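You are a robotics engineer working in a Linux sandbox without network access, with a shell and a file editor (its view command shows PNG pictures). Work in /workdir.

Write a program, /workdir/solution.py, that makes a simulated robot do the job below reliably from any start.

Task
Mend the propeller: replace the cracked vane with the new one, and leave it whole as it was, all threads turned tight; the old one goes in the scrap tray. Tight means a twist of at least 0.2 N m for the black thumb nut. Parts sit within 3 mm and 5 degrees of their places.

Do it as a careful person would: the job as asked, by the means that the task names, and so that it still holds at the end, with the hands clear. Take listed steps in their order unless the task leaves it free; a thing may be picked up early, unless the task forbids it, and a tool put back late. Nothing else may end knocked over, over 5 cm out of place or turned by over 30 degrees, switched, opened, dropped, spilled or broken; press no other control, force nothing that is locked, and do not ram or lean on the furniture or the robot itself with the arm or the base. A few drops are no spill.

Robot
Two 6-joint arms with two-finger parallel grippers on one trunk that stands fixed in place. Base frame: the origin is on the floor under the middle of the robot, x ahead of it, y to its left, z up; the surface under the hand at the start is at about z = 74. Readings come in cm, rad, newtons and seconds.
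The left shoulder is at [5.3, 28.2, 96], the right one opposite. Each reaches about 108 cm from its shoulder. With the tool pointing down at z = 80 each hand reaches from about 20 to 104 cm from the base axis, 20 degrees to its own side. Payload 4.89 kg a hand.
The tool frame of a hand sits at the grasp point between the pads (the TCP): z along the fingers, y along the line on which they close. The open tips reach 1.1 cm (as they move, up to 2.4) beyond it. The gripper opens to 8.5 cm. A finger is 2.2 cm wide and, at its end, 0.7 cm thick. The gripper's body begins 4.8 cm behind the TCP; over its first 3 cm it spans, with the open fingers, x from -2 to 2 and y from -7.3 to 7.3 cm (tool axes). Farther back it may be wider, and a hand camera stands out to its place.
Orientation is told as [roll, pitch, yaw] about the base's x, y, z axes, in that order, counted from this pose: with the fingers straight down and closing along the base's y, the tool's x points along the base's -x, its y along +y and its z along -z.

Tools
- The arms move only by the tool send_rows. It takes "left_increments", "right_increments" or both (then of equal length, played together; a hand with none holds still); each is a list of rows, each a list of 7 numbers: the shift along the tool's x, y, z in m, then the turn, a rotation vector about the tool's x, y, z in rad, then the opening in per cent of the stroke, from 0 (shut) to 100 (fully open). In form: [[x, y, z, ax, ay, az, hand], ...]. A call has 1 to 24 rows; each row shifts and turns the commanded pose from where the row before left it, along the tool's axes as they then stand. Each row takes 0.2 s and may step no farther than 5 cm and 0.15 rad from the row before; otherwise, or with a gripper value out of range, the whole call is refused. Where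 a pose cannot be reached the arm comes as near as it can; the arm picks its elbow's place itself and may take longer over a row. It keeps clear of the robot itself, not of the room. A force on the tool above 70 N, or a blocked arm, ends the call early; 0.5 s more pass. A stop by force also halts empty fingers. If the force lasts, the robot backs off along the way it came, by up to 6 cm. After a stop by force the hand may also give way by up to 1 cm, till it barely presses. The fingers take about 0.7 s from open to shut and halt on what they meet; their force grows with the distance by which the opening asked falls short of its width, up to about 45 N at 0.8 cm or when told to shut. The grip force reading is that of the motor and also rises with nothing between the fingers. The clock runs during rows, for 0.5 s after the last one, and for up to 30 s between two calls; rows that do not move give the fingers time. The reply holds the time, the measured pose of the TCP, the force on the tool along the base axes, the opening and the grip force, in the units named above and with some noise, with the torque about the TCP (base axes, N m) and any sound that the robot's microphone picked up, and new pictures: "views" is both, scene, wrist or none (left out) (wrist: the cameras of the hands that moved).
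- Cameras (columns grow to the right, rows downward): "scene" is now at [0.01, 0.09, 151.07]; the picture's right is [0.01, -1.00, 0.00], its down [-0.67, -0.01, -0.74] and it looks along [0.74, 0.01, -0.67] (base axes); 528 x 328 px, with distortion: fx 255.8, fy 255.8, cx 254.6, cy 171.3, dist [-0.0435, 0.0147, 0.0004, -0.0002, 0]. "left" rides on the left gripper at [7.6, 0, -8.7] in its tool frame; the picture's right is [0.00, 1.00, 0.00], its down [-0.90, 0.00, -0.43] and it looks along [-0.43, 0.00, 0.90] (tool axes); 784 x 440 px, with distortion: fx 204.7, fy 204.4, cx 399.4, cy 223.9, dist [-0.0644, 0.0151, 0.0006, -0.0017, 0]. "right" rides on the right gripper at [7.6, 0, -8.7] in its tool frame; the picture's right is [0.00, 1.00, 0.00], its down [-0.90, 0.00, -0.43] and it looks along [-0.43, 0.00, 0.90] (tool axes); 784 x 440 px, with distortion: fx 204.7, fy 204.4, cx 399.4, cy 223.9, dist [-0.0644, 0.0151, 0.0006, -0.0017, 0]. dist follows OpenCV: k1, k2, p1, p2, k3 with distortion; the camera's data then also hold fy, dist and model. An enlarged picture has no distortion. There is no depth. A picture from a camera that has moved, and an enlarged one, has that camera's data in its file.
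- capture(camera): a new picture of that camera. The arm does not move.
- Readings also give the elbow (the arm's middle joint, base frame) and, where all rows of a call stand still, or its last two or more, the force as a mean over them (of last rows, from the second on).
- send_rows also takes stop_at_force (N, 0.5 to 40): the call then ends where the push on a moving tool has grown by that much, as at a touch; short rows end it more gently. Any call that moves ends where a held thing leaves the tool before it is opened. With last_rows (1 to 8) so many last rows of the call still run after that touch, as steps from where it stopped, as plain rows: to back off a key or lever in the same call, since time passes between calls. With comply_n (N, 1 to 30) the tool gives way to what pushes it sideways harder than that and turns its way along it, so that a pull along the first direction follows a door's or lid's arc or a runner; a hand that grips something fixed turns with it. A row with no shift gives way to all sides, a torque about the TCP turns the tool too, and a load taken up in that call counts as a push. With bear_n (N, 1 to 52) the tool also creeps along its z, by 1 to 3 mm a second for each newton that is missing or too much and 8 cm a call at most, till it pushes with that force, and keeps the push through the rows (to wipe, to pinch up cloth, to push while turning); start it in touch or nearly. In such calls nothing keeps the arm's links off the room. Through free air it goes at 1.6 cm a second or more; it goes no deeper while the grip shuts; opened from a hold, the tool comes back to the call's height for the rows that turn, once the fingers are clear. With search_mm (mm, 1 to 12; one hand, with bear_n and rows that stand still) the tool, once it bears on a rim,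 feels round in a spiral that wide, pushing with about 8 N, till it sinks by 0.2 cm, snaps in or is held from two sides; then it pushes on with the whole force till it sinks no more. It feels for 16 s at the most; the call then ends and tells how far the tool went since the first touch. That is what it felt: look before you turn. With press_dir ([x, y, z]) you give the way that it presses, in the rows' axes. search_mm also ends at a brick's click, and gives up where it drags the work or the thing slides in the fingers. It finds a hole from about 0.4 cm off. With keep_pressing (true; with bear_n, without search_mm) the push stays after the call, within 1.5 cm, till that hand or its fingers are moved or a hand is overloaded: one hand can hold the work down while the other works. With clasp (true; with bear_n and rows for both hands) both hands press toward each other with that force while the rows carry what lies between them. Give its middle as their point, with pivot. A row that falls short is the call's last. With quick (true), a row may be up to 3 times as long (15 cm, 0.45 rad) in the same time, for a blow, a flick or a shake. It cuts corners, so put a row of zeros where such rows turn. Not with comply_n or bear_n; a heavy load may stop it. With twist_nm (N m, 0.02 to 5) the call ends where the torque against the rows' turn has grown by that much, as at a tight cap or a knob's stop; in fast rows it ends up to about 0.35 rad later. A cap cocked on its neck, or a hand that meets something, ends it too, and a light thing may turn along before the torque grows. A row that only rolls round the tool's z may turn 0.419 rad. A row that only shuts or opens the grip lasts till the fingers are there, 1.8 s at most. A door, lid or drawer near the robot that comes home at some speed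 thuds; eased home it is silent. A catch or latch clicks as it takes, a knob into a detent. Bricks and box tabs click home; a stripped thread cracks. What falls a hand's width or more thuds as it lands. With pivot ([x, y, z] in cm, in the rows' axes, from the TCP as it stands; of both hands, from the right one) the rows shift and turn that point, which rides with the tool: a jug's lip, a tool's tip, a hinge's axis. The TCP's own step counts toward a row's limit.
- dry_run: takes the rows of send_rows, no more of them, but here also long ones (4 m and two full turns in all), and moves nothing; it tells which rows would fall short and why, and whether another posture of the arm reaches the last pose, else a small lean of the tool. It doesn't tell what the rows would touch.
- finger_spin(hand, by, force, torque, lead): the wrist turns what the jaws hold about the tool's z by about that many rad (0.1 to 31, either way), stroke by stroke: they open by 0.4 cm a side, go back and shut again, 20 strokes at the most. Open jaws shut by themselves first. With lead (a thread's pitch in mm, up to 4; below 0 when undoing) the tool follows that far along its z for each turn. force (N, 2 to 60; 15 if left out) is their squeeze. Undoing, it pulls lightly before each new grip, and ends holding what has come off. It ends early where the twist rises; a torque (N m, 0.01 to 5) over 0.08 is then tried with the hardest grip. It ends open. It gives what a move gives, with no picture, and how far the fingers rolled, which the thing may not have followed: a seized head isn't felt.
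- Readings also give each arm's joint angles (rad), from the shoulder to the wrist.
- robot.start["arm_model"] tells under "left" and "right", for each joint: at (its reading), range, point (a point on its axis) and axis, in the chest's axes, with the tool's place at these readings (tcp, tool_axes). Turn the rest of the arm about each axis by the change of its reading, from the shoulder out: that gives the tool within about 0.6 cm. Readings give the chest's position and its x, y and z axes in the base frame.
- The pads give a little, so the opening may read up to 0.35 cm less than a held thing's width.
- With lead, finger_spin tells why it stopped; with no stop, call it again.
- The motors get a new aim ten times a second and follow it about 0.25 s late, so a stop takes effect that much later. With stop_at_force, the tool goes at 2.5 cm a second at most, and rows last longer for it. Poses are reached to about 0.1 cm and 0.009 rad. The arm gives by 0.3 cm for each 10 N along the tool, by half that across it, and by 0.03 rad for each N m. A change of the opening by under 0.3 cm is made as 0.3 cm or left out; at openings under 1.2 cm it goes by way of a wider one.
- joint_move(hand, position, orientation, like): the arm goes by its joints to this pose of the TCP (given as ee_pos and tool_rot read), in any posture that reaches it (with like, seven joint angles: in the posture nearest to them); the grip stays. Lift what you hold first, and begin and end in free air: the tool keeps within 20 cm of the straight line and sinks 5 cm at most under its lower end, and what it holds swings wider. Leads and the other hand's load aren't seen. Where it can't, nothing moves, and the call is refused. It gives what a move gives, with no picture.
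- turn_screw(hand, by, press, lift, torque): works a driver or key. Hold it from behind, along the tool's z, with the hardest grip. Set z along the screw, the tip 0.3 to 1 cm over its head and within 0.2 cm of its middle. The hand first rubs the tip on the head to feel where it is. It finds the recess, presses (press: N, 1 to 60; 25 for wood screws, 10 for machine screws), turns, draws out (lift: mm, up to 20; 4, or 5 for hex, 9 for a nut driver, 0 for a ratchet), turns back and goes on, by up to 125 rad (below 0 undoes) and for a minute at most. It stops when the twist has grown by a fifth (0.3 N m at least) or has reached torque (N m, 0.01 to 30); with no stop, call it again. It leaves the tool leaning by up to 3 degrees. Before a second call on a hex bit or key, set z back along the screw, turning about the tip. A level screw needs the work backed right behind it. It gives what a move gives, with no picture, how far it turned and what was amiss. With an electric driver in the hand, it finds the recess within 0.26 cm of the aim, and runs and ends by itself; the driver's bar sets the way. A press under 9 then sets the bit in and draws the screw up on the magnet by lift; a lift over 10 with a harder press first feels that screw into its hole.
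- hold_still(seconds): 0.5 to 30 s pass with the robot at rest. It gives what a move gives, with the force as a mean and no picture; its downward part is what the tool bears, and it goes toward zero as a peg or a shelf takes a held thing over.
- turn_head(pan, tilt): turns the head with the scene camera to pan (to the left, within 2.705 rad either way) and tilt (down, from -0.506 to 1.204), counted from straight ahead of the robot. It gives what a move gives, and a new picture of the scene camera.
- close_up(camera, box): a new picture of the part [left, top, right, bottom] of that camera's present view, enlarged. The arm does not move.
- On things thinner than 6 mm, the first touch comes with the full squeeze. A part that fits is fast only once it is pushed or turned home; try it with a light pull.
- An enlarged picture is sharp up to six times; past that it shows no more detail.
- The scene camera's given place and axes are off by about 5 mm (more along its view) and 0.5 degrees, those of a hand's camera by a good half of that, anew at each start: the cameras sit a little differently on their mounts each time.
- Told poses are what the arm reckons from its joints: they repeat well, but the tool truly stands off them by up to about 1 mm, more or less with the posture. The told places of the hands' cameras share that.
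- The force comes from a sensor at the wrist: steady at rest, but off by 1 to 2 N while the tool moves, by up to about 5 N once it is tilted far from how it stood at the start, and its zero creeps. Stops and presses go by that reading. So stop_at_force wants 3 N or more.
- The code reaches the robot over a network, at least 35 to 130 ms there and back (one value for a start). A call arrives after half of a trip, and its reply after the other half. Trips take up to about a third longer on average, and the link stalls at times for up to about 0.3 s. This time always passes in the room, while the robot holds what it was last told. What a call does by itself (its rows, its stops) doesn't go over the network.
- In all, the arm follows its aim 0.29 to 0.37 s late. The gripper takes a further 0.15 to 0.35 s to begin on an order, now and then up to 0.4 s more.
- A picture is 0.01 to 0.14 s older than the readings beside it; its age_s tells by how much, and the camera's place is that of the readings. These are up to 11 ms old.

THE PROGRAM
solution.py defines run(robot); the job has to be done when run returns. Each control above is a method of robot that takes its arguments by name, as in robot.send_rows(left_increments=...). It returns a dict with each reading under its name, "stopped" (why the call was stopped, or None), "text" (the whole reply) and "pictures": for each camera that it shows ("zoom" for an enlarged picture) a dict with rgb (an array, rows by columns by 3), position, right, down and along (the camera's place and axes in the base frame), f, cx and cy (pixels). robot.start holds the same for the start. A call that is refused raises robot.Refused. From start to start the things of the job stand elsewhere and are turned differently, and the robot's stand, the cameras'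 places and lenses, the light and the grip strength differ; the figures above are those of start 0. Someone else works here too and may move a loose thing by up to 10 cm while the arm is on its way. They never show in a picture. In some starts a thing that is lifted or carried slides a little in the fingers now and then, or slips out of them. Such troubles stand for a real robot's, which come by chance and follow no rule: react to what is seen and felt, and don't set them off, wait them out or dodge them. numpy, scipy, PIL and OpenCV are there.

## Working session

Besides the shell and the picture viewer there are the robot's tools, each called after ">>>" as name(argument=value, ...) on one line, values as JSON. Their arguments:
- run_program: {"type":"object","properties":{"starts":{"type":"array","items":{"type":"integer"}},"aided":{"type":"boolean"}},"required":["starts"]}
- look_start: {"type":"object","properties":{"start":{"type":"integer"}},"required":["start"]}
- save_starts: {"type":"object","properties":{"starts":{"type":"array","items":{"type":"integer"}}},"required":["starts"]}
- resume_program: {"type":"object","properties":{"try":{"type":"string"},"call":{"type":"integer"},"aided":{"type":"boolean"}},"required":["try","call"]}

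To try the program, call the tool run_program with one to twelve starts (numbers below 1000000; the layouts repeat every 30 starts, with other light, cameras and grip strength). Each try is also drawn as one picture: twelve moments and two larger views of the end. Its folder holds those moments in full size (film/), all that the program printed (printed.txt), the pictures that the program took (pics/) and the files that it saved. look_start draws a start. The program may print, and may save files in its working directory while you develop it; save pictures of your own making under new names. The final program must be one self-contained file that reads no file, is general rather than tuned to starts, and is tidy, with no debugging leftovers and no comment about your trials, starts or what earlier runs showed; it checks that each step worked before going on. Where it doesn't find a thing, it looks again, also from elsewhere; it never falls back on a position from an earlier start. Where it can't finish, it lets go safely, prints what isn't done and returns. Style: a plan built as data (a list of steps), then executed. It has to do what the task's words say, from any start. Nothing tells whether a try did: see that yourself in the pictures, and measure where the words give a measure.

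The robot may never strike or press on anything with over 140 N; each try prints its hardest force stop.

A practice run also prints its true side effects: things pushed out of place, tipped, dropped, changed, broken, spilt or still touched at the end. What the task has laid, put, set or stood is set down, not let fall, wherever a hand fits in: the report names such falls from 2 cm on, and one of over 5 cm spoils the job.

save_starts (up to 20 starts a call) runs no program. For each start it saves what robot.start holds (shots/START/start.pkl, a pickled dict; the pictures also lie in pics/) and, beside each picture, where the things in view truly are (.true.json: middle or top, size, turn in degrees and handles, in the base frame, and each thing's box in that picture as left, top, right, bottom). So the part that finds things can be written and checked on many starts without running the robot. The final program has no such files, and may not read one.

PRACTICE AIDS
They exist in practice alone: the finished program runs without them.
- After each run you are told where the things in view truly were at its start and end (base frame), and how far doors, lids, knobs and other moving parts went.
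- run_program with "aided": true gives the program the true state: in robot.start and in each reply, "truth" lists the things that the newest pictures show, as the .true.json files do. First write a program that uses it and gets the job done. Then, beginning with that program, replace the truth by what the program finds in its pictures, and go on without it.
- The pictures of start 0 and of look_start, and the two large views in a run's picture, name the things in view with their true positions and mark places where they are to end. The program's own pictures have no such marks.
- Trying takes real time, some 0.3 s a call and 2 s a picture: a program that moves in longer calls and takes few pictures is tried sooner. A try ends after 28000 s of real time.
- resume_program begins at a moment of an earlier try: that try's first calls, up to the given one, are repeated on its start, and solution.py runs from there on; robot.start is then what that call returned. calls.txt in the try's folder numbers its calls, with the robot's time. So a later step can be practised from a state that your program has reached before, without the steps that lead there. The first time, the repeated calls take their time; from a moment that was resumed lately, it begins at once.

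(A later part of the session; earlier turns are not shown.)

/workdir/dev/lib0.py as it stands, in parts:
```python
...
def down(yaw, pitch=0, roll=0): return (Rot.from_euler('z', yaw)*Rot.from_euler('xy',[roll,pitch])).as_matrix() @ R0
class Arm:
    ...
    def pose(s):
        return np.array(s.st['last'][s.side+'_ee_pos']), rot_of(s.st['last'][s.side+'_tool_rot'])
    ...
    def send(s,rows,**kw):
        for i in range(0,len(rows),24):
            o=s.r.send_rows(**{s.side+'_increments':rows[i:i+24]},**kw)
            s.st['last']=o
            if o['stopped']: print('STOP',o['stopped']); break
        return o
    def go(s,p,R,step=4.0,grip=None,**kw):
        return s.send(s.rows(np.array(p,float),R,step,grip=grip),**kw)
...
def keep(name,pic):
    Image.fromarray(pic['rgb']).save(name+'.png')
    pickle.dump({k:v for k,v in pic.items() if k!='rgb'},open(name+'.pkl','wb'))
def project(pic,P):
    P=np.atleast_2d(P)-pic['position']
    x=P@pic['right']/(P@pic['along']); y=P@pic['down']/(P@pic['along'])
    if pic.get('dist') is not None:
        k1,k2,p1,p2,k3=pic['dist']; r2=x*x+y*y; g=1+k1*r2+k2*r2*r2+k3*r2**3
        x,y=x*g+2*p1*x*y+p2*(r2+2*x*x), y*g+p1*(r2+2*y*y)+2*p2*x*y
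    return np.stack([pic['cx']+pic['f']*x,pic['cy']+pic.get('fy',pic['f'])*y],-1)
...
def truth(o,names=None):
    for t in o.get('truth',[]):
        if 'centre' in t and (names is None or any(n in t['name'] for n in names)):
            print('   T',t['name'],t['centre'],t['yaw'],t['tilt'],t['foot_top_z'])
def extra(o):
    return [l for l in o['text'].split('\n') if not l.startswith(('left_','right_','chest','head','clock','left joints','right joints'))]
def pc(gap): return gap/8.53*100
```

```bash
cd /workdir; cut -c1-190 runs/004_start0/printed.txt | grep -v "^   T" | head -70; ls runs/004_start0/film
```

```text
pre {'ee_pos': [72.0, -21.98, 77.21], 'tool_rot': [0.0, 0.0, 0.0], 'ft_force': [0.0, -0.3, 0.2], 'mean force': [0.03, -0.31, 0.35], 'ft_torque': [0.04, 0.0, -0.02], 'finger_gap': 0.0, 'finge
STOP stopped in row 11 (right hand): the force on the tool changed by as much as was asked; the commanded pose now lies on the row's line, as far along as the tool got
touch 0 {'ee_pos': [72.02, -22.01, 76.44], 'tool_rot': [0.0, 0.0, 0.0], 'ft_force': [0.0, -0.2, 0.8], 'ft_torque': [0.02, -0.02, 0.01], 'finger_gap': 0.0, 'finger_force': 36.4, 'joint angles
hold {'ee_pos': [72.02, -22.01, 76.44], 'tool_rot': [0.0, 0.0, 0.0], 'ft_force': [-0.1, -0.3, 0.5], 'mean force': [-0.09, -0.27, 0.5], 'ft_torque': [0.03, -0.02, 0.0], 'finger_gap': 0.0, 'fi
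pre {'ee_pos': [72.03, -22.0, 77.19], 'tool_rot': [0.0, 0.0, 0.0], 'ft_force': [-0.2, -0.3, -0.3], 'mean force': [-0.01, -0.33, -0.3], 'ft_torque': [0.05, -0.02, -0.01], 'finger_gap': 1.19, 
STOP stopped in row 11 (right hand): the force on the tool changed by as much as was asked; the commanded pose now lies on the row's line, as far along as the tool got
touch 1.2 {'ee_pos': [72.05, -21.98, 76.48], 'tool_rot': [0.0, 0.0, 0.0], 'ft_force': [0.0, -0.5, 0.7], 'ft_torque': [0.06, 0.0, 0.0], 'finger_gap': 1.19, 'finger_force': 0.0, 'joint angles'
hold {'ee_pos': [72.05, -21.97, 76.48], 'tool_rot': [0.0, 0.0, 0.0], 'ft_force': [0.0, -0.3, 0.2], 'mean force': [0.11, -0.38, 0.36], 'ft_torque': [0.04, -0.01, 0.0], 'finger_gap': 1.19, 'fi
pre {'ee_pos': [71.93, -21.99, 77.19], 'tool_rot': [0.0, 0.0, 0.0], 'ft_force': [-0.2, -0.5, -0.3], 'mean force': [-0.25, -0.37, -0.31], 'ft_torque': [0.06, -0.03, -0.01], 'finger_gap': 2.41
STOP stopped in row 11 (right hand): the force on the tool changed by as much as was asked; the commanded pose now lies on the row's line, as far along as the tool got
touch 2.4 {'ee_pos': [71.93, -21.97, 76.44], 'tool_rot': [0.0, 0.0, 0.0], 'ft_force': [-0.3, -0.5, 1.0], 'ft_torque': [0.07, -0.06, 0.01], 'finger_gap': 2.41, 'finger_force': 0.0, 'joint ang
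hold {'ee_pos': [71.93, -21.96, 76.44], 'tool_rot': [0.0, 0.0, 0.0], 'ft_force': [-0.3, -0.3, 0.3], 'mean force': [-0.28, -0.28, 0.42], 'ft_torque': [0.03, -0.05, 0.0], 'finger_gap': 2.41, '
pre {'ee_pos': [72.03, -22.06, 77.19], 'tool_rot': [0.0, 0.0, 0.0], 'ft_force': [-0.2, -0.4, -0.4], 'mean force': [0.0, -0.3, -0.35], 'ft_torque': [0.05, 0.0, -0.02], 'finger_gap': 4.0, 'fin
STOP stopped in row 12 (right hand): the force on the tool changed by as much as was asked; the commanded pose now lies on the row's line, as far along as the tool got
touch 4 {'ee_pos': [71.98, -22.06, 76.28], 'tool_rot': [0.0, 0.0, 0.0], 'ft_force': [0.0, 0.0, 1.1], 'ft_torque': [0.0, 0.0, -0.01], 'finger_gap': 4.0, 'finger_force': 0.1, 'joint angles': [
hold {'ee_pos': [71.98, -22.06, 76.28], 'tool_rot': [0.0, 0.0, 0.0], 'ft_force': [0.1, -0.2, 0.6], 'mean force': [0.0, -0.16, 0.5], 'ft_torque': [0.03, 0.03, 0.01], 'finger_gap': 4.0, 'finge
pre {'ee_pos': [71.99, -21.94, 77.12], 'tool_rot': [0.0, 0.0, 0.0], 'ft_force': [-0.2, -0.1, 0.1], 'mean force': [-0.14, -0.18, -0.1], 'ft_torque': [0.0, -0.03, -0.02], 'finger_gap': 8.5, 'f
STOP stopped in row 23 (right hand): the force on the tool changed by as much as was asked; the commanded pose now lies on the row's line, as far along as the tool got
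touch 8.5 {'ee_pos': [72.05, -21.97, 75.16], 'tool_rot': [0.0, 0.0, 0.0], 'ft_force': [-0.2, -0.1, 1.0], 'ft_torque': [0.01, -0.03, 0.0], 'finger_gap': 8.5, 'finger_force': 0.2, 'joint angle
hold {'ee_pos': [72.05, -21.97, 75.16], 'tool_rot': [0.0, 0.0, 0.0], 'ft_force': [-0.3, -0.2, 0.5], 'mean force': [-0.29, -0.19, 0.6], 'ft_torque': [0.02, -0.04, -0.01], 'finger_gap': 8.5, '
 {'ee_pos': [82.64, -3.41, 80.71], 'tool_rot': [0.0, 0.001, 0.0], 'ft_force': [-0.3, 0.1, 0.5], 'ft_torque': [-0.02, -0.03, 0.01], 'finger_gap': 4.03, 'finger_force': 0.0, 'joint angles': [0
zoom b_z [339, 198, 459, 318] {'position': array([74.99, -3.43, 89.32]), 'right': array([-0.e+00,  1.e+00, -1.e-04]), 'down': array([0.9032, 0.    , 0.4292]), 'along': array([ 0.4292, -0.   
grip {'ee_pos': [82.64, -3.41, 80.73], 'tool_rot': [0.0, 0.0, 0.0], 'ft_force': [0.1, 0.3, 0.8], 'mean force': [-0.16, 0.14, 0.65], 'ft_torque': [-0.07, 0.0, 0.03], 'finger_gap': 2.41, 'fing
zoom c_z [339, 198, 459, 318] {'position': array([74.99, -3.43, 89.33]), 'right': array([-6.e-04,  1.e+00, -6.e-04]), 'down': array([9.032e-01, 8.000e-04, 4.293e-01]), 'along': array([ 4.293
turn {'ee_pos': [82.64, -3.41, 80.73], 'tool_rot': [0.0, 0.0, 0.044], 'ft_force': [-0.1, -0.1, 0.6], 'ft_torque': [0.02, -0.01, -0.11], 'finger_gap': 2.41, 'finger_force': 44.9, 'joint angle
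turn {'ee_pos': [82.64, -3.41, 80.73], 'tool_rot': [0.0, 0.0, 0.094], 'ft_force': [-0.2, -0.1, -0.1], 'ft_torque': [0.03, -0.01, -0.09], 'finger_gap': 2.41, 'finger_force': 44.8, 'joint angl
turn {'ee_pos': [82.64, -3.42, 80.73], 'tool_rot': [0.0, 0.0, 0.143], 'ft_force': [-0.5, 0.0, 0.5], 'ft_torque': [-0.04, -0.06, -0.09], 'finger_gap': 2.41, 'finger_force': 45.1, 'joint angle
turn {'ee_pos': [82.64, -3.42, 80.73], 'tool_rot': [0.0, 0.0, 0.196], 'ft_force': [-0.2, -0.2, 0.2], 'ft_torque': [0.01, -0.02, -0.09], 'finger_gap': 2.41, 'finger_force': 44.3, 'joint angle
turn {'ee_pos': [82.64, -3.42, 80.73], 'tool_rot': [0.0, 0.0, 0.244], 'ft_force': [-0.5, -0.4, 0.7], 'ft_torque': [0.03, -0.04, -0.07], 'finger_gap': 2.41, 'finger_force': 45.3, 'joint angle
turn {'ee_pos': [82.64, -3.42, 80.73], 'tool_rot': [0.0, 0.0, 0.299], 'ft_force': [-0.2, -0.4, 0.7], 'ft_torque': [0.02, 0.0, -0.08], 'finger_gap': 2.41, 'finger_force': 44.5, 'joint angles'
turn {'ee_pos': [82.64, -3.42, 80.73], 'tool_rot': [0.002, 0.0, 0.345], 'ft_force': [-0.5, 0.0, 0.5], 'ft_torque': [-0.02, -0.07, -0.08], 'finger_gap': 2.41, 'finger_force': 44.9, 'joint ang
turn {'ee_pos': [82.64, -3.43, 80.73], 'tool_rot': [0.002, 0.0, 0.4], 'ft_force': [0.2, -0.5, 0.5], 'ft_torque': [0.06, -0.03, -0.08], 'finger_gap': 2.41, 'finger_force': 45.1, 'joint angles
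00_0s.png
01_6s.png
02_11s.png
03_17s.png
04_22s.png
05_29s.png
06_35s.png
07_45s.png
08_50s.png
09_56s.png
10_61s.png
11_63s.png
```

View /workdir/runs/004_start0/c_z.png

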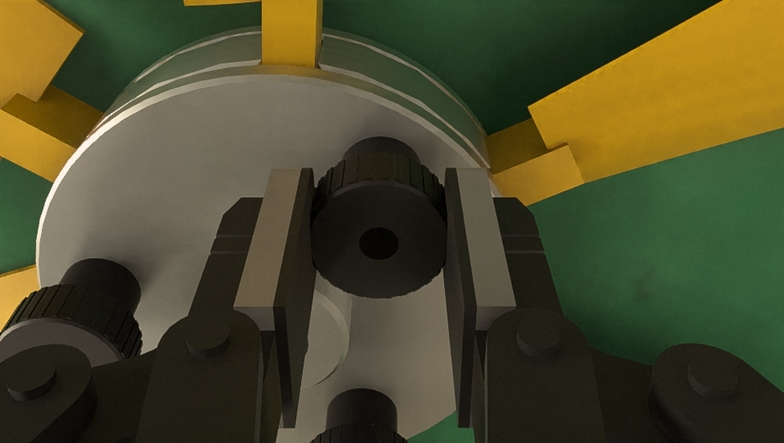

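View /workdir/runs/004_start0/film.png

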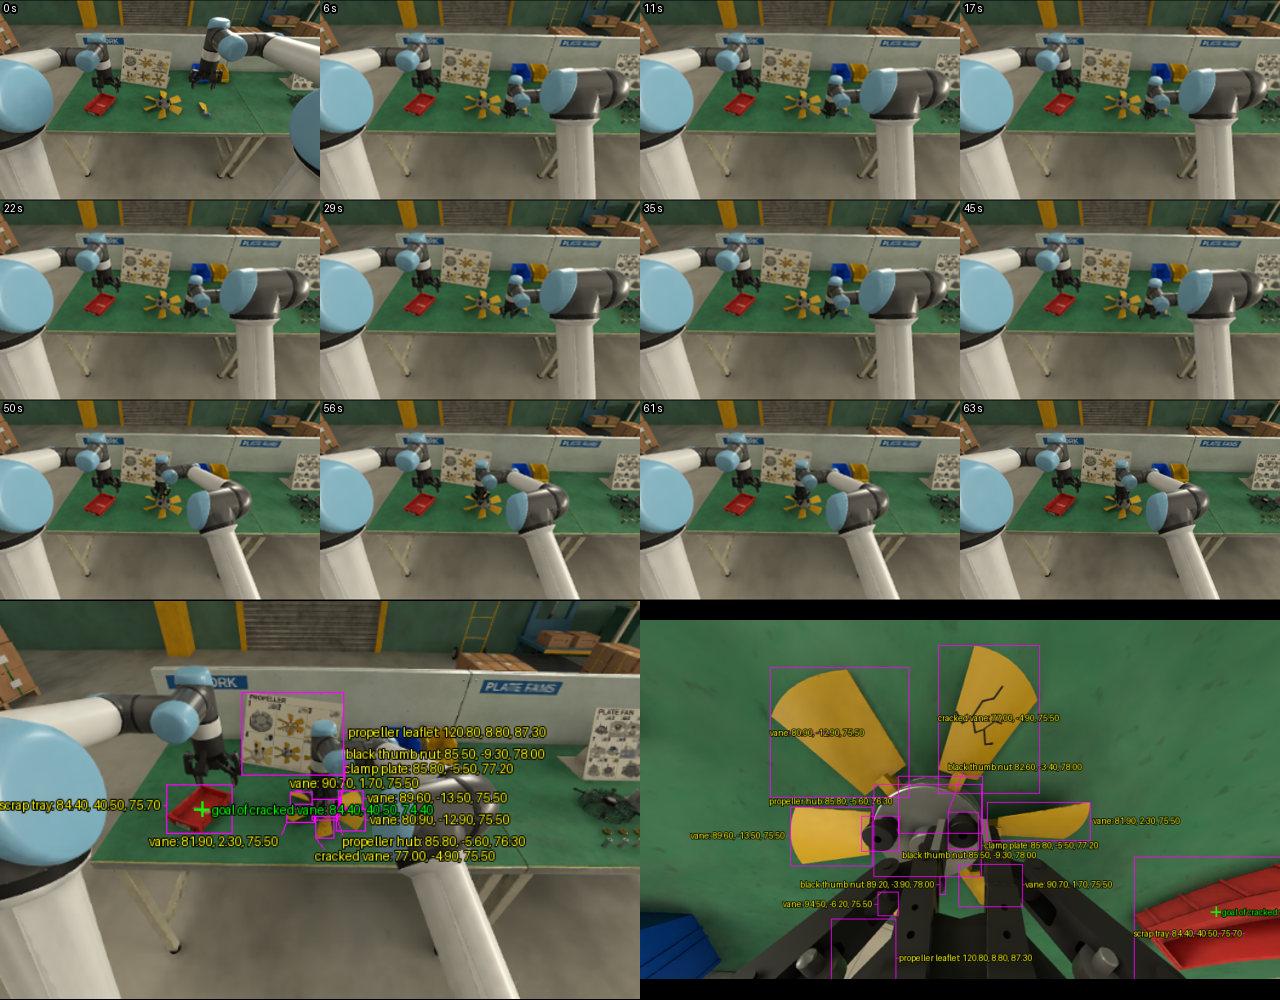

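```bash
cd /workdir; cat >> dev/lib0.py <<'EOF'
def brief(A,tag):
    o=A.st['last']; s=A.side
    print(tag,'t',o['clock'],'p',o[s+'_ee_pos'],'r',o[s+'_tool_rot'],'F',o[s+'_ft_force'],'T',o[s+'_ft_torque'],'gap',o[s+'_finger_gap'],o[s+'_finger_force'],o['stopped'] or '',extra(o))
def zoom(robot,cam,pic,P,half,name=None):
    u,v=project(pic,P)[0]
    H,W=pic['rgb'].shape[:2]
    hw,hh=half if isinstance(half,tuple) else (half*W/H,half)
    box=[int(max(0,u-hw)),int(max(0,v-hh)),int(min(W,u+hw)),int(min(H,v+hh))]
    o=robot.close_up(camera=cam,box=box)
    z=o['pictures']['zoom']
    if name: keep(name,z)
    return z
EOF
cat > dev/e3.py <<'EOF'
def run(robot):
    st={'last':robot.start}
    R=Arm(robot,'right',st); L=Arm(robot,'left',st)
    R.go([78,-10,86],down(0),grip=pc(3.6))
    for k,n in enumerate([(82.6,-3.4),(85.5,-9.35),(89.2,-3.9)]):
        o=R.go([*n,84],down(0),grip=pc(3.6))
        o=R.go([*n,80.8],down(0),step=1); brief(R,'at')
        for i in range(6):
            o=robot.finger_spin(hand='right',by=-15,force=30,lead=-1.0); st['last']=o; brief(R,'spin')
            if i==0 and k==0: print(o.keys())
            o2=robot.capture(camera='right'); truth(o2,['hub','nut'])
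            if o['right_finger_gap']<2.6: break
        R.grip=0
        p,Rr=R.pose()
        o=R.go(p+[0,0,3],Rr,step=0.5,views='wrist'); brief(R,'lift'); truth(o,['hub','nut'])
        pic=o['pictures']['right']; zoom(robot,'right',pic,[*n,80],50,f'n{k}_z')
        o=R.go([68+4*k,-22,84],down(0))
        o=R.go([68+4*k,-22,78.5],down(0),step=2)
        o=R.send([[0,0,0.001,0,0,0,R.grip]]*24,stop_at_force=4); brief(R,'down')
        R.grip=pc(4); R.send([[0,0,0,0,0,0,R.grip]]*2)
        o=R.go([68+4*k,-22,84],down(0),views='wrist'); truth(o,['nut'])
    o=R.go([85,-5.6,85],down(0),views='wrist',grip=100); truth(o)
    pic=o['pictures']['right']; zoom(robot,'right',pic,[85.8,-5.6,77],70,f'p_z')
EOF
cat dev/lib0.py dev/e3.py > solution.py
```

```text
(no output)
```

>>> run_program(starts=[0], aided=true)

```text
start 0: the program ran to its end; ended at 668 s after 50 calls; force stops 0; side effects: none; picture: runs/005_start0/film.png
truly, at the start (base frame, cm): propeller hub middle [85.8, -5.6, 76.3], turned -124.0 degrees; vane middle [80.8, -12.9, 75.5], turned -124.0 degrees; vane middle [89.6, -13.5, 75.5], turned -64.0 degrees; vane middle [94.5, -6.2, 75.5], turned -4.0 degrees; vane middle [90.7, 1.7, 75.5], turned 56.0 degrees; vane middle [81.9, 2.3, 75.5], turned 116.0 degrees; vane middle [81.3, -35.5, 75.4], turned 0.0 degrees; clamp plate middle [85.8, -5.6, 77.2], turned -124.0 degrees; black thumb nut middle [85.5, -9.4, 78.0], turned -124.0 degrees; black thumb nut middle [89.2, -3.9, 78.0], turned -124.0 degrees; black thumb nut middle [82.6, -3.4, 78.0], turned -124.0 degrees; cracked vane middle [77.0, -4.9, 75.5], turned 176.0 degrees; scrap tray top [84.4, 40.5, 74.4], turned -113.0 degrees; scrap tray middle [84.4, 40.5, 75.7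], turned -113.0 degrees
truly, at the end (base frame, cm): propeller hub middle [85.8, -5.8, 76.3], turned -119.0 degrees; vane middle [81.5, -13.6, 75.4], turned -119.0 degrees; vane middle [90.4, -13.4, 75.4], turned -59.0 degrees; vane middle [94.7, -5.8, 75.4], turned 0.0 degrees; vane middle [90.1, 1.9, 75.4], turned 61.0 degrees; vane middle [81.4, 1.8, 75.4], turned 120.0 degrees; vane middle [81.3, -35.5, 75.4], turned 0.0 degrees; clamp plate middle [85.8, -5.8, 77.3], turned -120.0 degrees; black thumb nut middle [72.0, -22.1, 75.1], turned -126.0 degrees; black thumb nut middle [75.9, -22.0, 75.1], turned -126.0 degrees; black thumb nut middle [67.9, -22.0, 75.1], turned -126.0 degrees; cracked vane middle [77.0, -5.9, 75.4], turned 180.0 degrees; scrap tray top [84.4, 40.5, 74.4], turned -113.0 degrees; scrap tray middle [84.4, 40.5, 75.7], turned -113.0 degrees; propeller leaflet middle [120.8, 8.8, 87.3], turned -105.0 degrees
67.9, -22.0, 75.1] -126.0 0 [74.0, 76.3]
spin t 651.8 p [89.08, -3.87, 82.0] r [-0.014, -0.003, 2.96] F [-0.5, -0.2, -0.6] T [0.04, -0.07, -0.02] gap 2.41 45.2 it has come off its thread and is still held ['fingers rolled: -3.142', 'strokes: 2', 'stopped: it has come off its thread and is still held']
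   T propeller hub [85.8, -5.8, 76.3] -119.0 0 [74.0, 78.6]
   T black thumb nut [72.0, -22.1, 75.1] -126.0 0 [74.0, 76.3]
   T black thumb nut [89.1, -3.8, 79.1] 44.0 2 [77.9, 80.3]
   T black thumb nut [67.9, -22.0, 75.1] -126.0 0 [74.0, 76.3]
lift t 654.0 p [89.1, -3.84, 85.0] r [-0.014, -0.003, 2.96] F [-0.4, -0.2, -0.8] T [0.04, -0.04, -0.03] gap 2.41 45.1  []
   T propeller hub [85.8, -5.8, 76.3] -119.0 0 [74.0, 78.6]
   T black thumb nut [72.0, -22.1, 75.1] -126.0 0 [74.0, 76.3]
   T black thumb nut [89.1, -3.8, 82.1] 44.0 2 [80.9, 83.3]
   T black thumb nut [67.9, -22.0, 75.1] -126.0 0 [74.0, 76.3]
STOP stopped in row 9 (right hand): the force on the tool changed by as much as was asked; the commanded pose now lies on the row's line, as far along as the tool got
down t 663.5 p [76.04, -22.03, 77.99] r [0.007, 0.002, 0.0] F [0.0, -0.2, 0.8] T [0.03, -0.02, 0.01] gap 2.41 45.0 stopped in row 9 (right hand): the force on the tool changed by as much as was asked; the commanded pose now lies on the row's line, as far along as the tool got ["stopped in row 9 (right hand): the force on the tool changed by as much as was asked; the commanded pose now lies on the row's line, as far along as the tool got"]
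   T black thumb nut [72.0, -22.1, 75.1] -126.0 0 [74.0, 76.3]
   T black thumb nut [75.9, -22.0, 75.1] -126.0 0 [74.0, 76.3]
   T black thumb nut [67.9, -22.0, 75.1] -126.0 0 [74.0, 76.3]
   T propeller hub [85.8, -5.8, 76.3] -119.0 0 [74.0, 78.6]
   T vane [81.5, -13.6, 75.4] -119.0 2 [73.9, 76.9]
   T vane [90.4, -13.4, 75.4] -59.0 2 [73.9, 76.9]
   T vane [94.7, -5.8, 75.4] 0.0 2 [73.9, 76.9]
   T vane [90.1, 1.9, 75.4] 61.0 2 [73.9, 76.9]
   T vane [81.4, 1.8, 75.4] 120.0 2 [73.9, 76.9]
   T vane [81.3, -35.5, 75.4] 0.0 5 [73.5, 77.2]
   T clamp plate [85.8, -5.8, 77.3] -120.0 0 [76.4, 78.3]
   T black thumb nut [72.0, -22.1, 75.1] -126.0 0 [74.0, 76.3]
   T black thumb nut [75.9, -22.0, 75.1] -126.0 0 [74.0, 76.3]
   T black thumb nut [67.9, -22.0, 75.1] -126.0 0 [74.0, 76.3]
   T cracked vane [77.0, -5.9, 75.4] 180.0 2 [73.9, 76.9]
   T scrap tray [84.4, 40.5, 75.7] -113.0 0 [74.0, 77.5]
   T propeller leaflet [120.8, 8.8, 87.3] -105.0 0 [74.0, 100.5]
```

```bash
cd /workdir; d=$(ls -d runs/*/ | tail -1); echo $d; cat $d/printed.txt
```

```text
runs/005_start0/
at t 5.4 p [82.63, -3.37, 80.78] r [0.0, -0.002, 0.0] F [-0.1, -0.6, 0.3] T [0.09, 0.0, 0.01] gap 3.64 0.0  []
spin t 75.5 p [82.61, -3.46, 81.07] r [-0.01, 0.009, 2.428] F [-0.4, -0.2, -0.3] T [0.03, -0.04, -0.01] gap 3.6 0.2  ['fingers rolled: -14.992', 'strokes: 6']
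dict_keys(['stopped', 'text', 'clock', 'left_ee_pos', 'left_tool_rot', 'left_ft_force', 'left_mean force', 'left_ft_torque', 'left_finger_gap', 'left_finger_force', 'left_joint angles', 'left_elbow', 'right_ee_pos', 'right_tool_rot', 'right_ft_force', 'right_mean force', 'right_ft_torque', 'right_finger_gap', 'right_finger_force', 'right_joint angles', 'right_elbow', 'chest position', 'chest axes', 'head pan, tilt', 'fingers rolled', 'strokes', 'truth', 'pictures'])
   T propeller hub [85.8, -5.6, 76.3] -124.0 0 [74.0, 78.6]
   T black thumb nut [85.5, -9.4, 78.0] -124.0 0 [76.9, 79.2]
   T black thumb nut [89.2, -3.9, 78.0] -124.0 0 [76.9, 79.2]
   T black thumb nut [82.6, -3.5, 78.3] 15.0 0 [77.1, 79.4]
spin t 140.4 p [82.59, -3.47, 81.39] r [-0.005, 0.0, 2.941] F [0.2, -0.1, 0.3] T [0.01, 0.04, -0.02] gap 3.6 0.0  ['fingers rolled: -13.09', 'strokes: 5']
   T propeller hub [85.7, -5.6, 76.3] -124.0 0 [74.0, 78.6]
   T black thumb nut [85.5, -9.4, 78.0] -124.0 0 [76.9, 79.2]
   T black thumb nut [89.1, -3.9, 78.0] -124.0 0 [76.9, 79.2]
   T black thumb nut [82.6, -3.5, 78.5] 44.0 0 [77.3, 79.6]
spin t 202.3 p [82.47, -3.43, 82.06] r [0.009, -0.007, 2.93] F [0.0, 0.1, -0.4] T [-0.01, -0.01, -0.02] gap 2.41 44.5 it has come off its thread and is still held ['fingers rolled: -12.566', 'strokes: 5', 'stopped: it has come off its thread and is still held']
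   T propeller hub [85.7, -5.5, 76.3] -123.0 0 [74.0, 78.6]
   T black thumb nut [85.5, -9.3, 78.0] -123.0 0 [76.9, 79.2]
   T black thumb nut [89.1, -3.8, 78.0] -123.0 0 [76.9, 79.2]
   T black thumb nut [82.5, -3.5, 79.2] 42.0 1 [78.0, 80.3]
lift t 204.5 p [82.48, -3.44, 85.04] r [0.009, -0.007, 2.93] F [-0.3, -0.2, -0.1] T [0.03, -0.03, -0.03] gap 2.41 45.1  []
   T propeller hub [85.7, -5.5, 76.3] -123.0 0 [74.0, 78.6]
   T black thumb nut [85.5, -9.3, 78.0] -123.0 0 [76.9, 79.2]
   T black thumb nut [89.1, -3.8, 78.0] -123.0 0 [76.9, 79.2]
   T black thumb nut [82.5, -3.5, 82.1] 42.0 0 [81.0, 83.3]
STOP stopped in row 8 (right hand): the force on the tool changed by as much as was asked; the commanded pose now lies on the row's line, as far along as the tool got
down t 213.4 p [68.0, -21.94, 78.06] r [0.002, 0.002, -0.002] F [-0.3, -0.1, 1.0] T [0.02, -0.05, 0.0] gap 2.41 44.8 stopped in row 8 (right hand): the force on the tool changed by as much as was asked; the commanded pose now lies on the row's line, as far along as the tool got ["stopped in row 8 (right hand): the force on the tool changed by as much as was asked; the commanded pose now lies on the row's line, as far along as the tool got"]
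   T black thumb nut [85.5, -9.3, 78.0] -123.0 0 [76.9, 79.2]
   T black thumb nut [89.1, -3.8, 78.0] -123.0 0 [76.9, 79.2]
   T black thumb nut [67.9, -22.0, 75.1] -126.0 0 [74.0, 76.3]
at t 219.9 p [85.48, -9.34, 80.79] r [0.003, -0.001, -0.002] F [-0.5, -0.1, 0.1] T [0.01, -0.07, 0.0] gap 3.6 0.2  []
spin t 289.6 p [85.46, -9.35, 81.17] r [-0.017, 0.0, 2.438] F [-0.4, -0.2, -0.4] T [0.03, -0.05, -0.01] gap 3.6 0.1  ['fingers rolled: -14.992', 'strokes: 6']
   T propeller hub [85.7, -5.6, 76.3] -123.0 0 [74.0, 78.6]
   T black thumb nut [85.5, -9.4, 78.3] 16.0 0 [77.1, 79.4]
   T black thumb nut [89.1, -3.8, 78.0] -123.0 0 [76.9, 79.2]
   T black thumb nut [67.9, -22.0, 75.1] -126.0 0 [74.0, 76.3]
spin t 355.5 p [85.58, -9.43, 81.41] r [-0.008, 0.003, 2.784] F [-0.6, 0.0, -0.6] T [-0.01, -0.09, -0.02] gap 3.6 0.0  ['fingers rolled: -12.915', 'strokes: 5']
   T propeller hub [85.7, -5.6, 76.3] -123.0 0 [74.0, 78.6]
   T black thumb nut [85.5, -9.4, 78.5] 34.0 0 [77.3, 79.6]
   T black thumb nut [89.1, -3.9, 78.0] -123.0 0 [76.9, 79.2]
   T black thumb nut [67.9, -22.0, 75.1] -126.0 0 [74.0, 76.3]
spin t 418.8 p [85.51, -9.5, 82.19] r [-0.009, 0.009, 2.789] F [0.2, -0.1, -0.6] T [0.01, 0.03, -0.02] gap 2.41 44.5 it has come off its thread and is still held ['fingers rolled: -12.566', 'strokes: 5', 'stopped: it has come off its thread and is still held']
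   T propeller hub [85.7, -5.7, 76.3] -124.0 0 [74.0, 78.6]
   T black thumb nut [85.5, -9.5, 79.2] 34.0 1 [78.0, 80.3]
   T black thumb nut [89.2, -4.0, 78.0] -124.0 0 [76.9, 79.2]
   T black thumb nut [67.9, -22.0, 75.1] -126.0 0 [74.0, 76.3]
lift t 421.0 p [85.5, -9.51, 85.22] r [-0.009, 0.009, 2.789] F [-0.2, -0.1, -0.8] T [0.01, -0.04, -0.03] gap 2.41 44.8  []
   T propeller hub [85.7, -5.7, 76.3] -124.0 0 [74.0, 78.6]
   T black thumb nut [85.4, -9.5, 82.2] 34.0 1 [81.0, 83.4]
   T black thumb nut [89.2, -4.0, 78.0] -124.0 0 [76.9, 79.2]
   T black thumb nut [67.9, -22.0, 75.1] -126.0 0 [74.0, 76.3]
STOP stopped in row 8 (right hand): the force on the tool changed by as much as was asked; the commanded pose now lies on the row's line, as far along as the tool got
down t 429.8 p [72.01, -22.05, 78.16] r [-0.002, 0.0, -0.003] F [-0.1, -0.2, 0.7] T [0.02, -0.05, 0.0] gap 2.41 44.2 stopped in row 8 (right hand): the force on the tool changed by as much as was asked; the commanded pose now lies on the row's line, as far along as the tool got ["stopped in row 8 (right hand): the force on the tool changed by as much as was asked; the commanded pose now lies on the row's line, as far along as the tool got"]
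   T black thumb nut [72.0, -22.1, 75.1] -126.0 0 [74.0, 76.3]
   T black thumb nut [89.2, -4.0, 78.0] -124.0 0 [76.9, 79.2]
   T black thumb nut [67.9, -22.0, 75.1] -126.0 0 [74.0, 76.3]
at t 436.6 p [89.16, -3.92, 80.8] r [0.006, -0.002, -0.005] F [0.0, 0.1, -0.1] T [-0.01, -0.01, 0.0] gap 3.56 0.0  []
spin t 500.9 p [89.07, -3.91, 81.03] r [0.011, 0.007, 2.957] F [0.0, -0.2, -0.1] T [0.03, 0.01, 0.0] gap 3.6 0.0  ['fingers rolled: -12.409', 'strokes: 6']
   T propeller hub [85.7, -5.7, 76.3] -123.0 0 [74.0, 78.6]
   T black thumb nut [72.0, -22.1, 75.1] -126.0 0 [74.0, 76.3]
   T black thumb nut [89.1, -4.0, 78.2] -133.0 0 [77.1, 79.4]
   T black thumb nut [67.9, -22.0, 75.1] -126.0 0 [74.0, 76.3]
spin t 568.0 p [89.08, -3.87, 81.29] r [-0.002, 0.01, 2.962] F [-0.2, 0.2, -0.4] T [-0.01, -0.03, -0.01] gap 3.6 0.1  ['fingers rolled: -12.566', 'strokes: 5']
   T propeller hub [85.8, -5.8, 76.3] -120.0 0 [74.0, 78.6]
   T black thumb nut [72.0, -22.1, 75.1] -126.0 0 [74.0, 76.3]
   T black thumb nut [89.1, -3.9, 78.4] -134.0 0 [77.3, 79.6]
   T black thumb nut [67.9, -22.0, 75.1] -126.0 0 [74.0, 76.3]
spin t 633.3 p [89.13, -3.87, 81.45] r [-0.014, -0.003, 2.96] F [-0.2, 0.0, -0.2] T [0.01, -0.04, -0.01] gap 3.56 0.0  ['fingers rolled: -12.566', 'strokes: 5']
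   T propeller hub [85.8, -5.8, 76.3] -119.0 0 [74.0, 78.6]
   T black thumb nut [72.0, -22.1, 75.1] -126.0 0 [74.0, 76.3]
   T black thumb nut [89.1, -3.9, 78.6] -136.0 0 [77.5, 79.8]
   T black thumb nut [67.9, -22.0, 75.1] -126.0 0 [74.0, 76.3]
spin t 651.8 p [89.08, -3.87, 82.0] r [-0.014, -0.003, 2.96] F [-0.5, -0.2, -0.6] T [0.04, -0.07, -0.02] gap 2.41 45.2 it has come off its thread and is still held ['fingers rolled: -3.142', 'strokes: 2', 'stopped: it has come off its thread and is still held']
   T propeller hub [85.8, -5.8, 76.3] -119.0 0 [74.0, 78.6]
   T black thumb nut [72.0, -22.1, 75.1] -126.0 0 [74.0, 76.3]
   T black thumb nut [89.1, -3.8, 79.1] 44.0 2 [77.9, 80.3]
   T black thumb nut [67.9, -22.0, 75.1] -126.0 0 [74.0, 76.3]
lift t 654.0 p [89.1, -3.84, 85.0] r [-0.014, -0.003, 2.96] F [-0.4, -0.2, -0.8] T [0.04, -0.04, -0.03] gap 2.41 45.1  []
   T propeller hub [85.8, -5.8, 76.3] -119.0 0 [74.0, 78.6]
   T black thumb nut [72.0, -22.1, 75.1] -126.0 0 [74.0, 76.3]
   T black thumb nut [89.1, -3.8, 82.1] 44.0 2 [80.9, 83.3]
   T black thumb nut [67.9, -22.0, 75.1] -126.0 0 [74.0, 76.3]
STOP stopped in row 9 (right hand): the force on the tool changed by as much as was asked; the commanded pose now lies on the row's line, as far along as the tool got
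down t 663.5 p [76.04, -22.03, 77.99] r [0.007, 0.002, 0.0] F [0.0, -0.2, 0.8] T [0.03, -0.02, 0.01] gap 2.41 45.0 stopped in row 9 (right hand): the force on the tool changed by as much as was asked; the commanded pose now lies on the row's line, as far along as the tool got ["stopped in row 9 (right hand): the force on the tool changed by as much as was asked; the commanded pose now lies on the row's line, as far along as the tool got"]
   T black thumb nut [72.0, -22.1, 75.1] -126.0 0 [74.0, 76.3]
   T black thumb nut [75.9, -22.0, 75.1] -126.0 0 [74.0, 76.3]
   T black thumb nut [67.9, -22.0, 75.1] -126.0 0 [74.0, 76.3]
   T propeller hub [85.8, -5.8, 76.3] -119.0 0 [74.0, 78.6]
   T vane [81.5, -13.6, 75.4] -119.0 2 [73.9, 76.9]
   T vane [90.4, -13.4, 75.4] -59.0 2 [73.9, 76.9]
   T vane [94.7, -5.8, 75.4] 0.0 2 [73.9, 76.9]
   T vane [90.1, 1.9, 75.4] 61.0 2 [73.9, 76.9]
   T vane [81.4, 1.8, 75.4] 120.0 2 [73.9, 76.9]
   T vane [81.3, -35.5, 75.4] 0.0 5 [73.5, 77.2]
   T clamp plate [85.8, -5.8, 77.3] -120.0 0 [76.4, 78.3]
   T black thumb nut [72.0, -22.1, 75.1] -126.0 0 [74.0, 76.3]
   T black thumb nut [75.9, -22.0, 75.1] -126.0 0 [74.0, 76.3]
   T black thumb nut [67.9, -22.0, 75.1] -126.0 0 [74.0, 76.3]
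   T cracked vane [77.0, -5.9, 75.4] 180.0 2 [73.9, 76.9]
   T scrap tray [84.4, 40.5, 75.7] -113.0 0 [74.0, 77.5]
   T propeller leaflet [120.8, 8.8, 87.3] -105.0 0 [74.0, 100.5]
```

```bash
cd /workdir; cat >> dev/lib0.py <<'EOF'
def azim(A):
    q=A.st['last'][A.side+'_joint angles']
    return (q[0],q[0]-q[6]) if A.side=='right' else (-q[0],q[6]-q[0])
def goy(A,p,yaw,step=4.0,grip=None,**kw):
    """vertical tool, unwrapped yaw"""
    if grip is not None: A.grip=grip
    p0,Ra=A.pose(); y0=azim(A)[1]
    cur=A.st['last'][A.side+'_tool_rot'][2]; y0=y0+(cur-y0+math.pi)%(2*math.pi)-math.pi
    E=Rot.from_matrix(down(y0).T@Ra).as_rotvec()
    p=np.array(p,float)
    n=max(1,int(math.ceil(max(np.linalg.norm(p-p0)/step,math.hypot(yaw-y0,np.linalg.norm(E))/0.145))))
    rows=[];Rp=Ra
    for i in range(1,n+1):
        Rn=down(y0+(yaw-y0)*i/n)@Rot.from_rotvec(E*(1-i/n)).as_matrix()
        rows.append([float(v) for v in list(Rp.T@(p-p0)/n/100)+list(Rot.from_matrix(Rp.T@Rn).as_rotvec())+[A.grip]]); Rp=Rn
    return A.send(rows,**kw)
def roll(ang,grip,dz=0):
    n=int(math.ceil(abs(ang)/0.415))
    return [[0,0,dz/n/100,0,0,ang/n,grip]]*n
def snap(robot,A,P,half,name):
    o=robot.capture(camera=A.side); A.st['last']=o
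    pic=o['pictures'][A.side]
    z=zoom(robot,A.side,pic,P,half,name)
    d=pickle.load(open(name+'.pkl','rb')); d['pose']=A.pose(); d['gap']=o[A.side+'_finger_gap']; d['truth']=o.get('truth'); pickle.dump(d,open(name+'.pkl','wb'))
    return o
EOF
cat > dev/e4.py <<'EOF'
def run(robot):
    st={'last':robot.start}
    R=Arm(robot,'right',st); L=Arm(robot,'left',st)
    hub=np.array([85.8,-5.6,77.0])
    goy(R,[78,-10,88],0,grip=100)
    for k,y in enumerate((2.9,1.5,0,-1.5,-2.6)):
        goy(R,[85.8,-5.6,83],y); snap(robot,R,hub,75,f'asm{k}')
    for k,n in enumerate([(89.2,-3.9),(82.6,-3.4),(85.5,-9.35)]):
        o=goy(R,[*n,83],-2.6,grip=pc(3.4))
        a=azim(R)[0]
        o=goy(R,[*n,80.85],a-2.95,step=1); brief(R,'at')
        for i in range(8):
            try:
                o=R.send([[0,0,0,0,0,0,0]]+roll(-5.8,0,-0.092)); 
            except robot.Refused as e:
                if i==0: print('refused',e)
                o=R.send([[0,0,0,0,0,0,0]]+roll(-5.8,0,-0.092),quick=True)
            brief(R,'turned')
            if i==7: break
            o=R.send([[0,0,0,0,0,0,pc(3.4)]]+roll(5.8,pc(3.4)),views='wrist' if k==0 else 'none'); brief(R,'back'); truth(o,['hub','nut'])
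        R.grip=0
        p,Rr=R.pose()
        o=R.go(p+[0,0,0.3],Rr,step=0.5); brief(R,'pull')
        o=R.go(p+[0,0,2.5],Rr,step=0.5,views='wrist'); brief(R,'lift'); truth(o,['hub','nut'])
        o=goy(R,[66+5*k,-24,82],-1)
        o=goy(R,[66+5*k,-24,78.5],-1,step=2)
        o=R.send([[0,0,0.001,0,0,0,R.grip]]*24,stop_at_force=4); brief(R,'down')
        R.grip=pc(4); R.send([[0,0,0,0,0,0,R.grip]]*1)
        o=goy(R,[66+5*k,-24,84],-1,views='wrist'); truth(o,['nut'])
    for k,y in enumerate((-1.5,0,1.5)):
        goy(R,[85.8,-5.6,83],y,grip=100); o=snap(robot,R,hub,75,f'plate{k}')
    truth(o)
EOF
cat dev/lib0.py dev/e4.py > solution.py
```

```text
(no output)
```

>>> run_program(starts=[0], aided=true)

```text
start 0: the program crashed; ended at 8 s after 4 calls; force stops 0; side effects: none; picture: runs/006_start0/film.png
truly, at the start (base frame, cm): propeller hub middle [85.8, -5.6, 76.3], turned -124.0 degrees; vane middle [80.8, -12.9, 75.5], turned -124.0 degrees; vane middle [89.6, -13.5, 75.5], turned -64.0 degrees; vane middle [94.5, -6.2, 75.5], turned -4.0 degrees; vane middle [90.7, 1.7, 75.5], turned 56.0 degrees; vane middle [81.9, 2.3, 75.5], turned 116.0 degrees; vane middle [81.3, -35.5, 75.4], turned 0.0 degrees; clamp plate middle [85.8, -5.6, 77.2], turned -124.0 degrees; black thumb nut middle [85.5, -9.4, 78.0], turned -124.0 degrees; black thumb nut middle [89.2, -3.9, 78.0], turned -124.0 degrees; black thumb nut middle [82.6, -3.4, 78.0], turned -124.0 degrees; cracked vane middle [77.0, -4.9, 75.5], turned 176.0 degrees; scrap tray top [84.4, 40.5, 74.4], turned -113.0 degrees; scrap tray middle [84.4, 40.5, 75.7], turned -113.0 degrees
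truly, at the end (base frame, cm): propeller hub middle [85.8, -5.6, 76.3], turned -124.0 degrees; vane middle [80.8, -12.9, 75.5], turned -124.0 degrees; vane middle [89.6, -13.5, 75.5], turned -64.0 degrees; vane middle [94.5, -6.2, 75.5], turned -4.0 degrees; vane middle [90.7, 1.7, 75.5], turned 56.0 degrees; vane middle [81.9, 2.3, 75.5], turned 116.0 degrees; vane middle [81.3, -35.5, 75.4], turned 0.0 degrees; clamp plate middle [85.8, -5.6, 77.2], turned -124.0 degrees; black thumb nut middle [85.5, -9.4, 78.0], turned -124.0 degrees; black thumb nut middle [89.2, -3.9, 78.0], turned -124.0 degrees; black thumb nut middle [82.6, -3.4, 78.0], turned -124.0 degrees; cracked vane middle [77.0, -4.9, 75.5], turned 176.0 degrees; scrap tray top [84.4, 40.5, 74.4], turned -113.0 degrees; scrap tray middle [84.4, 40.5, 75.7], turned -113.0 degrees; propeller leaflet middle [120.8, 8.8, 87.3], turned -105.0 degrees
Traceback (most recent call last):
  File "solution.py", line 103, in run
    goy(R,[85.8,-5.6,83],y); snap(robot,R,hub,75,f'asm{k}')
                             ~~~~^^^^^^^^^^^^^^^^^^^^^^^^^^
  File "solution.py", line 95, in snap
    d=pickle.load(open(name+'.pkl','rb')); d['pose']=A.pose(); d['gap']=o[A.side+'_finger_gap']; d['truth']=o.get('truth'); pickle.dump(d,open(name+'.pkl','wb'))
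                                                     ~~~~~~^^
  File "solution.py", line 12, in pose
    return np.array(s.st['last'][s.side+'_ee_pos']), rot_of(s.st['last'][s.side+'_tool_rot'])
                    ~~~~~~~~~~~~^^^^^^^^^^^^^^^^^^
KeyError: 'right_ee_pos'
```

```bash
cd /workdir; d=$(ls -d runs/*/ | tail -1); echo $d; cut -c1-170 $d/printed.txt | head -90; tail -2 $d/calls.txt
```

```text
runs/006_start0/
Traceback (most recent call last):
  File "solution.py", line 103, in run
    goy(R,[85.8,-5.6,83],y); snap(robot,R,hub,75,f'asm{k}')
                             ~~~~^^^^^^^^^^^^^^^^^^^^^^^^^^
  File "solution.py", line 95, in snap
    d=pickle.load(open(name+'.pkl','rb')); d['pose']=A.pose(); d['gap']=o[A.side+'_finger_gap']; d['truth']=o.get('truth'); pickle.dump(d,open(name+'.pkl','wb'))
                                                     ~~~~~~^^
  File "solution.py", line 12, in pose
    return np.array(s.st['last'][s.side+'_ee_pos']), rot_of(s.st['last'][s.side+'_tool_rot'])
                    ~~~~~~~~~~~~^^^^^^^^^^^^^^^^^^
KeyError: 'right_ee_pos'
3 7.5 s capture
4 7.7 s close_up
```

```bash
cd /workdir; sed -i "s/o=robot.capture(camera=A.side); A.st\['last'\]=o/o=robot.capture(camera=A.side)/; s/d\['gap'\]=o\[A.side+'_finger_gap'\]/d['gap']=A.st['last'][A.side+'_finger_gap']/" dev/lib0.py; cat dev/lib0.py dev/e4.py > solution.py
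```

```text
(no output)
```

>>> run_program(starts=[0], aided=true)

```text
start 0: the program ran to its end; ended at 282 s after 100 calls; force stops 0; side effects: none; picture: runs/007_start0/film.png
truly, at the start (base frame, cm): propeller hub middle [85.8, -5.6, 76.3], turned -124.0 degrees; vane middle [80.8, -12.9, 75.5], turned -124.0 degrees; vane middle [89.6, -13.5, 75.5], turned -64.0 degrees; vane middle [94.5, -6.2, 75.5], turned -4.0 degrees; vane middle [90.7, 1.7, 75.5], turned 56.0 degrees; vane middle [81.9, 2.3, 75.5], turned 116.0 degrees; vane middle [81.3, -35.5, 75.4], turned 0.0 degrees; clamp plate middle [85.8, -5.6, 77.2], turned -124.0 degrees; black thumb nut middle [85.5, -9.4, 78.0], turned -124.0 degrees; black thumb nut middle [89.2, -3.9, 78.0], turned -124.0 degrees; black thumb nut middle [82.6, -3.4, 78.0], turned -124.0 degrees; cracked vane middle [77.0, -4.9, 75.5], turned 176.0 degrees; scrap tray top [84.4, 40.5, 74.4], turned -113.0 degrees; scrap tray middle [84.4, 40.5, 75.7], turned -113.0 degrees
truly, at the end (base frame, cm): propeller hub middle [84.8, -5.6, 76.3], turned -108.0 degrees; vane middle [82.0, -14.0, 75.4], turned -108.0 degrees; vane middle [90.5, -12.3, 75.4], turned -50.0 degrees; vane middle [93.4, -3.9, 75.4], turned 11.0 degrees; vane middle [87.7, 2.7, 75.4], turned 71.0 degrees; vane middle [79.0, 1.1, 75.4], turned 130.0 degrees; vane middle [81.3, -35.5, 75.4], turned 0.0 degrees; clamp plate middle [84.7, -5.6, 77.3], turned -109.0 degrees; black thumb nut middle [76.0, -24.0, 75.1], turned 141.0 degrees; black thumb nut middle [66.0, -24.0, 75.1], turned 137.0 degrees; black thumb nut middle [71.0, -24.0, 75.1], turned 136.0 degrees; cracked vane middle [76.1, -7.3, 75.4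], turned -169.0 degrees; scrap tray top [84.4, 40.5, 74.4], turned -113.0 degrees; scrap tray middle [84.4, 40.5, 75.7], turned -113.0 degrees; propeller leaflet middle [120.8, 8.8, 87.3], turned -105.0 degrees
2, -2.719] F [-0.1, 0.1, -0.2] T [-0.03, -0.02, -0.01] gap 3.35 0.0  []
   T propeller hub [84.8, -5.6, 76.3] -108.0 0 [74.0, 78.6]
   T black thumb nut [85.5, -9.3, 78.6] 43.0 0 [77.5, 79.8]
   T black thumb nut [66.0, -24.0, 75.1] 137.0 0 [74.0, 76.3]
   T black thumb nut [71.0, -24.0, 75.1] 136.0 0 [74.0, 76.3]
turned t 256.9 p [85.58, -9.34, 82.04] r [0.0, -0.002, 3.084] F [0.0, -0.2, -0.3] T [0.01, 0.0, -0.02] gap 2.45 44.7  []
pull t 257.9 p [85.57, -9.33, 82.3] r [0.0, -0.002, 3.084] F [0.0, 0.0, -0.6] T [0.0, 0.01, -0.02] gap 2.45 44.8  []
lift t 259.7 p [85.58, -9.35, 84.56] r [0.0, -0.002, 3.084] F [-0.3, 0.4, -0.7] T [-0.04, -0.03, -0.03] gap 2.45 44.9  []
   T propeller hub [84.8, -5.6, 76.3] -108.0 0 [74.0, 78.6]
   T black thumb nut [85.5, -9.4, 81.4] 16.0 0 [80.2, 82.5]
   T black thumb nut [66.0, -24.0, 75.1] 137.0 0 [74.0, 76.3]
   T black thumb nut [71.0, -24.0, 75.1] 136.0 0 [74.0, 76.3]
STOP stopped in row 5 (right hand): the force on the tool changed by as much as was asked; the commanded pose now lies on the row's line, as far along as the tool got
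down t 270.2 p [76.0, -23.97, 78.33] r [0.004, 0.003, -1.0] F [-0.1, -0.3, 0.6] T [0.04, -0.02, 0.02] gap 2.45 44.4 stopped in row 5 (right hand): the force on the tool changed by as much as was asked; the commanded pose now lies on the row's line, as far along as the tool got ["stopped in row 5 (right hand): the force on the tool changed by as much as was asked; the commanded pose now lies on the row's line, as far along as the tool got"]
   T black thumb nut [76.0, -24.0, 75.1] 141.0 0 [74.0, 76.3]
   T black thumb nut [66.0, -24.0, 75.1] 137.0 0 [74.0, 76.3]
   T black thumb nut [71.0, -24.0, 75.1] 136.0 0 [74.0, 76.3]
   T propeller hub [84.8, -5.6, 76.3] -108.0 0 [74.0, 78.6]
   T vane [82.0, -14.0, 75.4] -108.0 2 [73.9, 76.9]
   T vane [90.5, -12.3, 75.4] -50.0 2 [73.9, 76.9]
   T vane [93.4, -3.9, 75.4] 11.0 2 [73.9, 76.9]
   T vane [87.7, 2.7, 75.4] 71.0 2 [73.9, 76.9]
   T vane [79.0, 1.1, 75.4] 130.0 2 [73.9, 76.9]
   T vane [81.3, -35.5, 75.4] 0.0 5 [73.5, 77.2]
   T clamp plate [84.7, -5.6, 77.3] -109.0 0 [76.4, 78.3]
   T black thumb nut [76.0, -24.0, 75.1] 141.0 0 [74.0, 76.3]
   T black thumb nut [66.0, -24.0, 75.1] 137.0 0 [74.0, 76.3]
   T black thumb nut [71.0, -24.0, 75.1] 136.0 0 [74.0, 76.3]
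   T cracked vane [76.1, -7.3, 75.4] -169.0 2 [73.9, 76.9]
   T scrap tray [84.4, 40.5, 75.7] -113.0 0 [74.0, 77.5]
   T propeller leaflet [120.8, 8.8, 87.3] -105.0 0 [74.0, 100.5]
```

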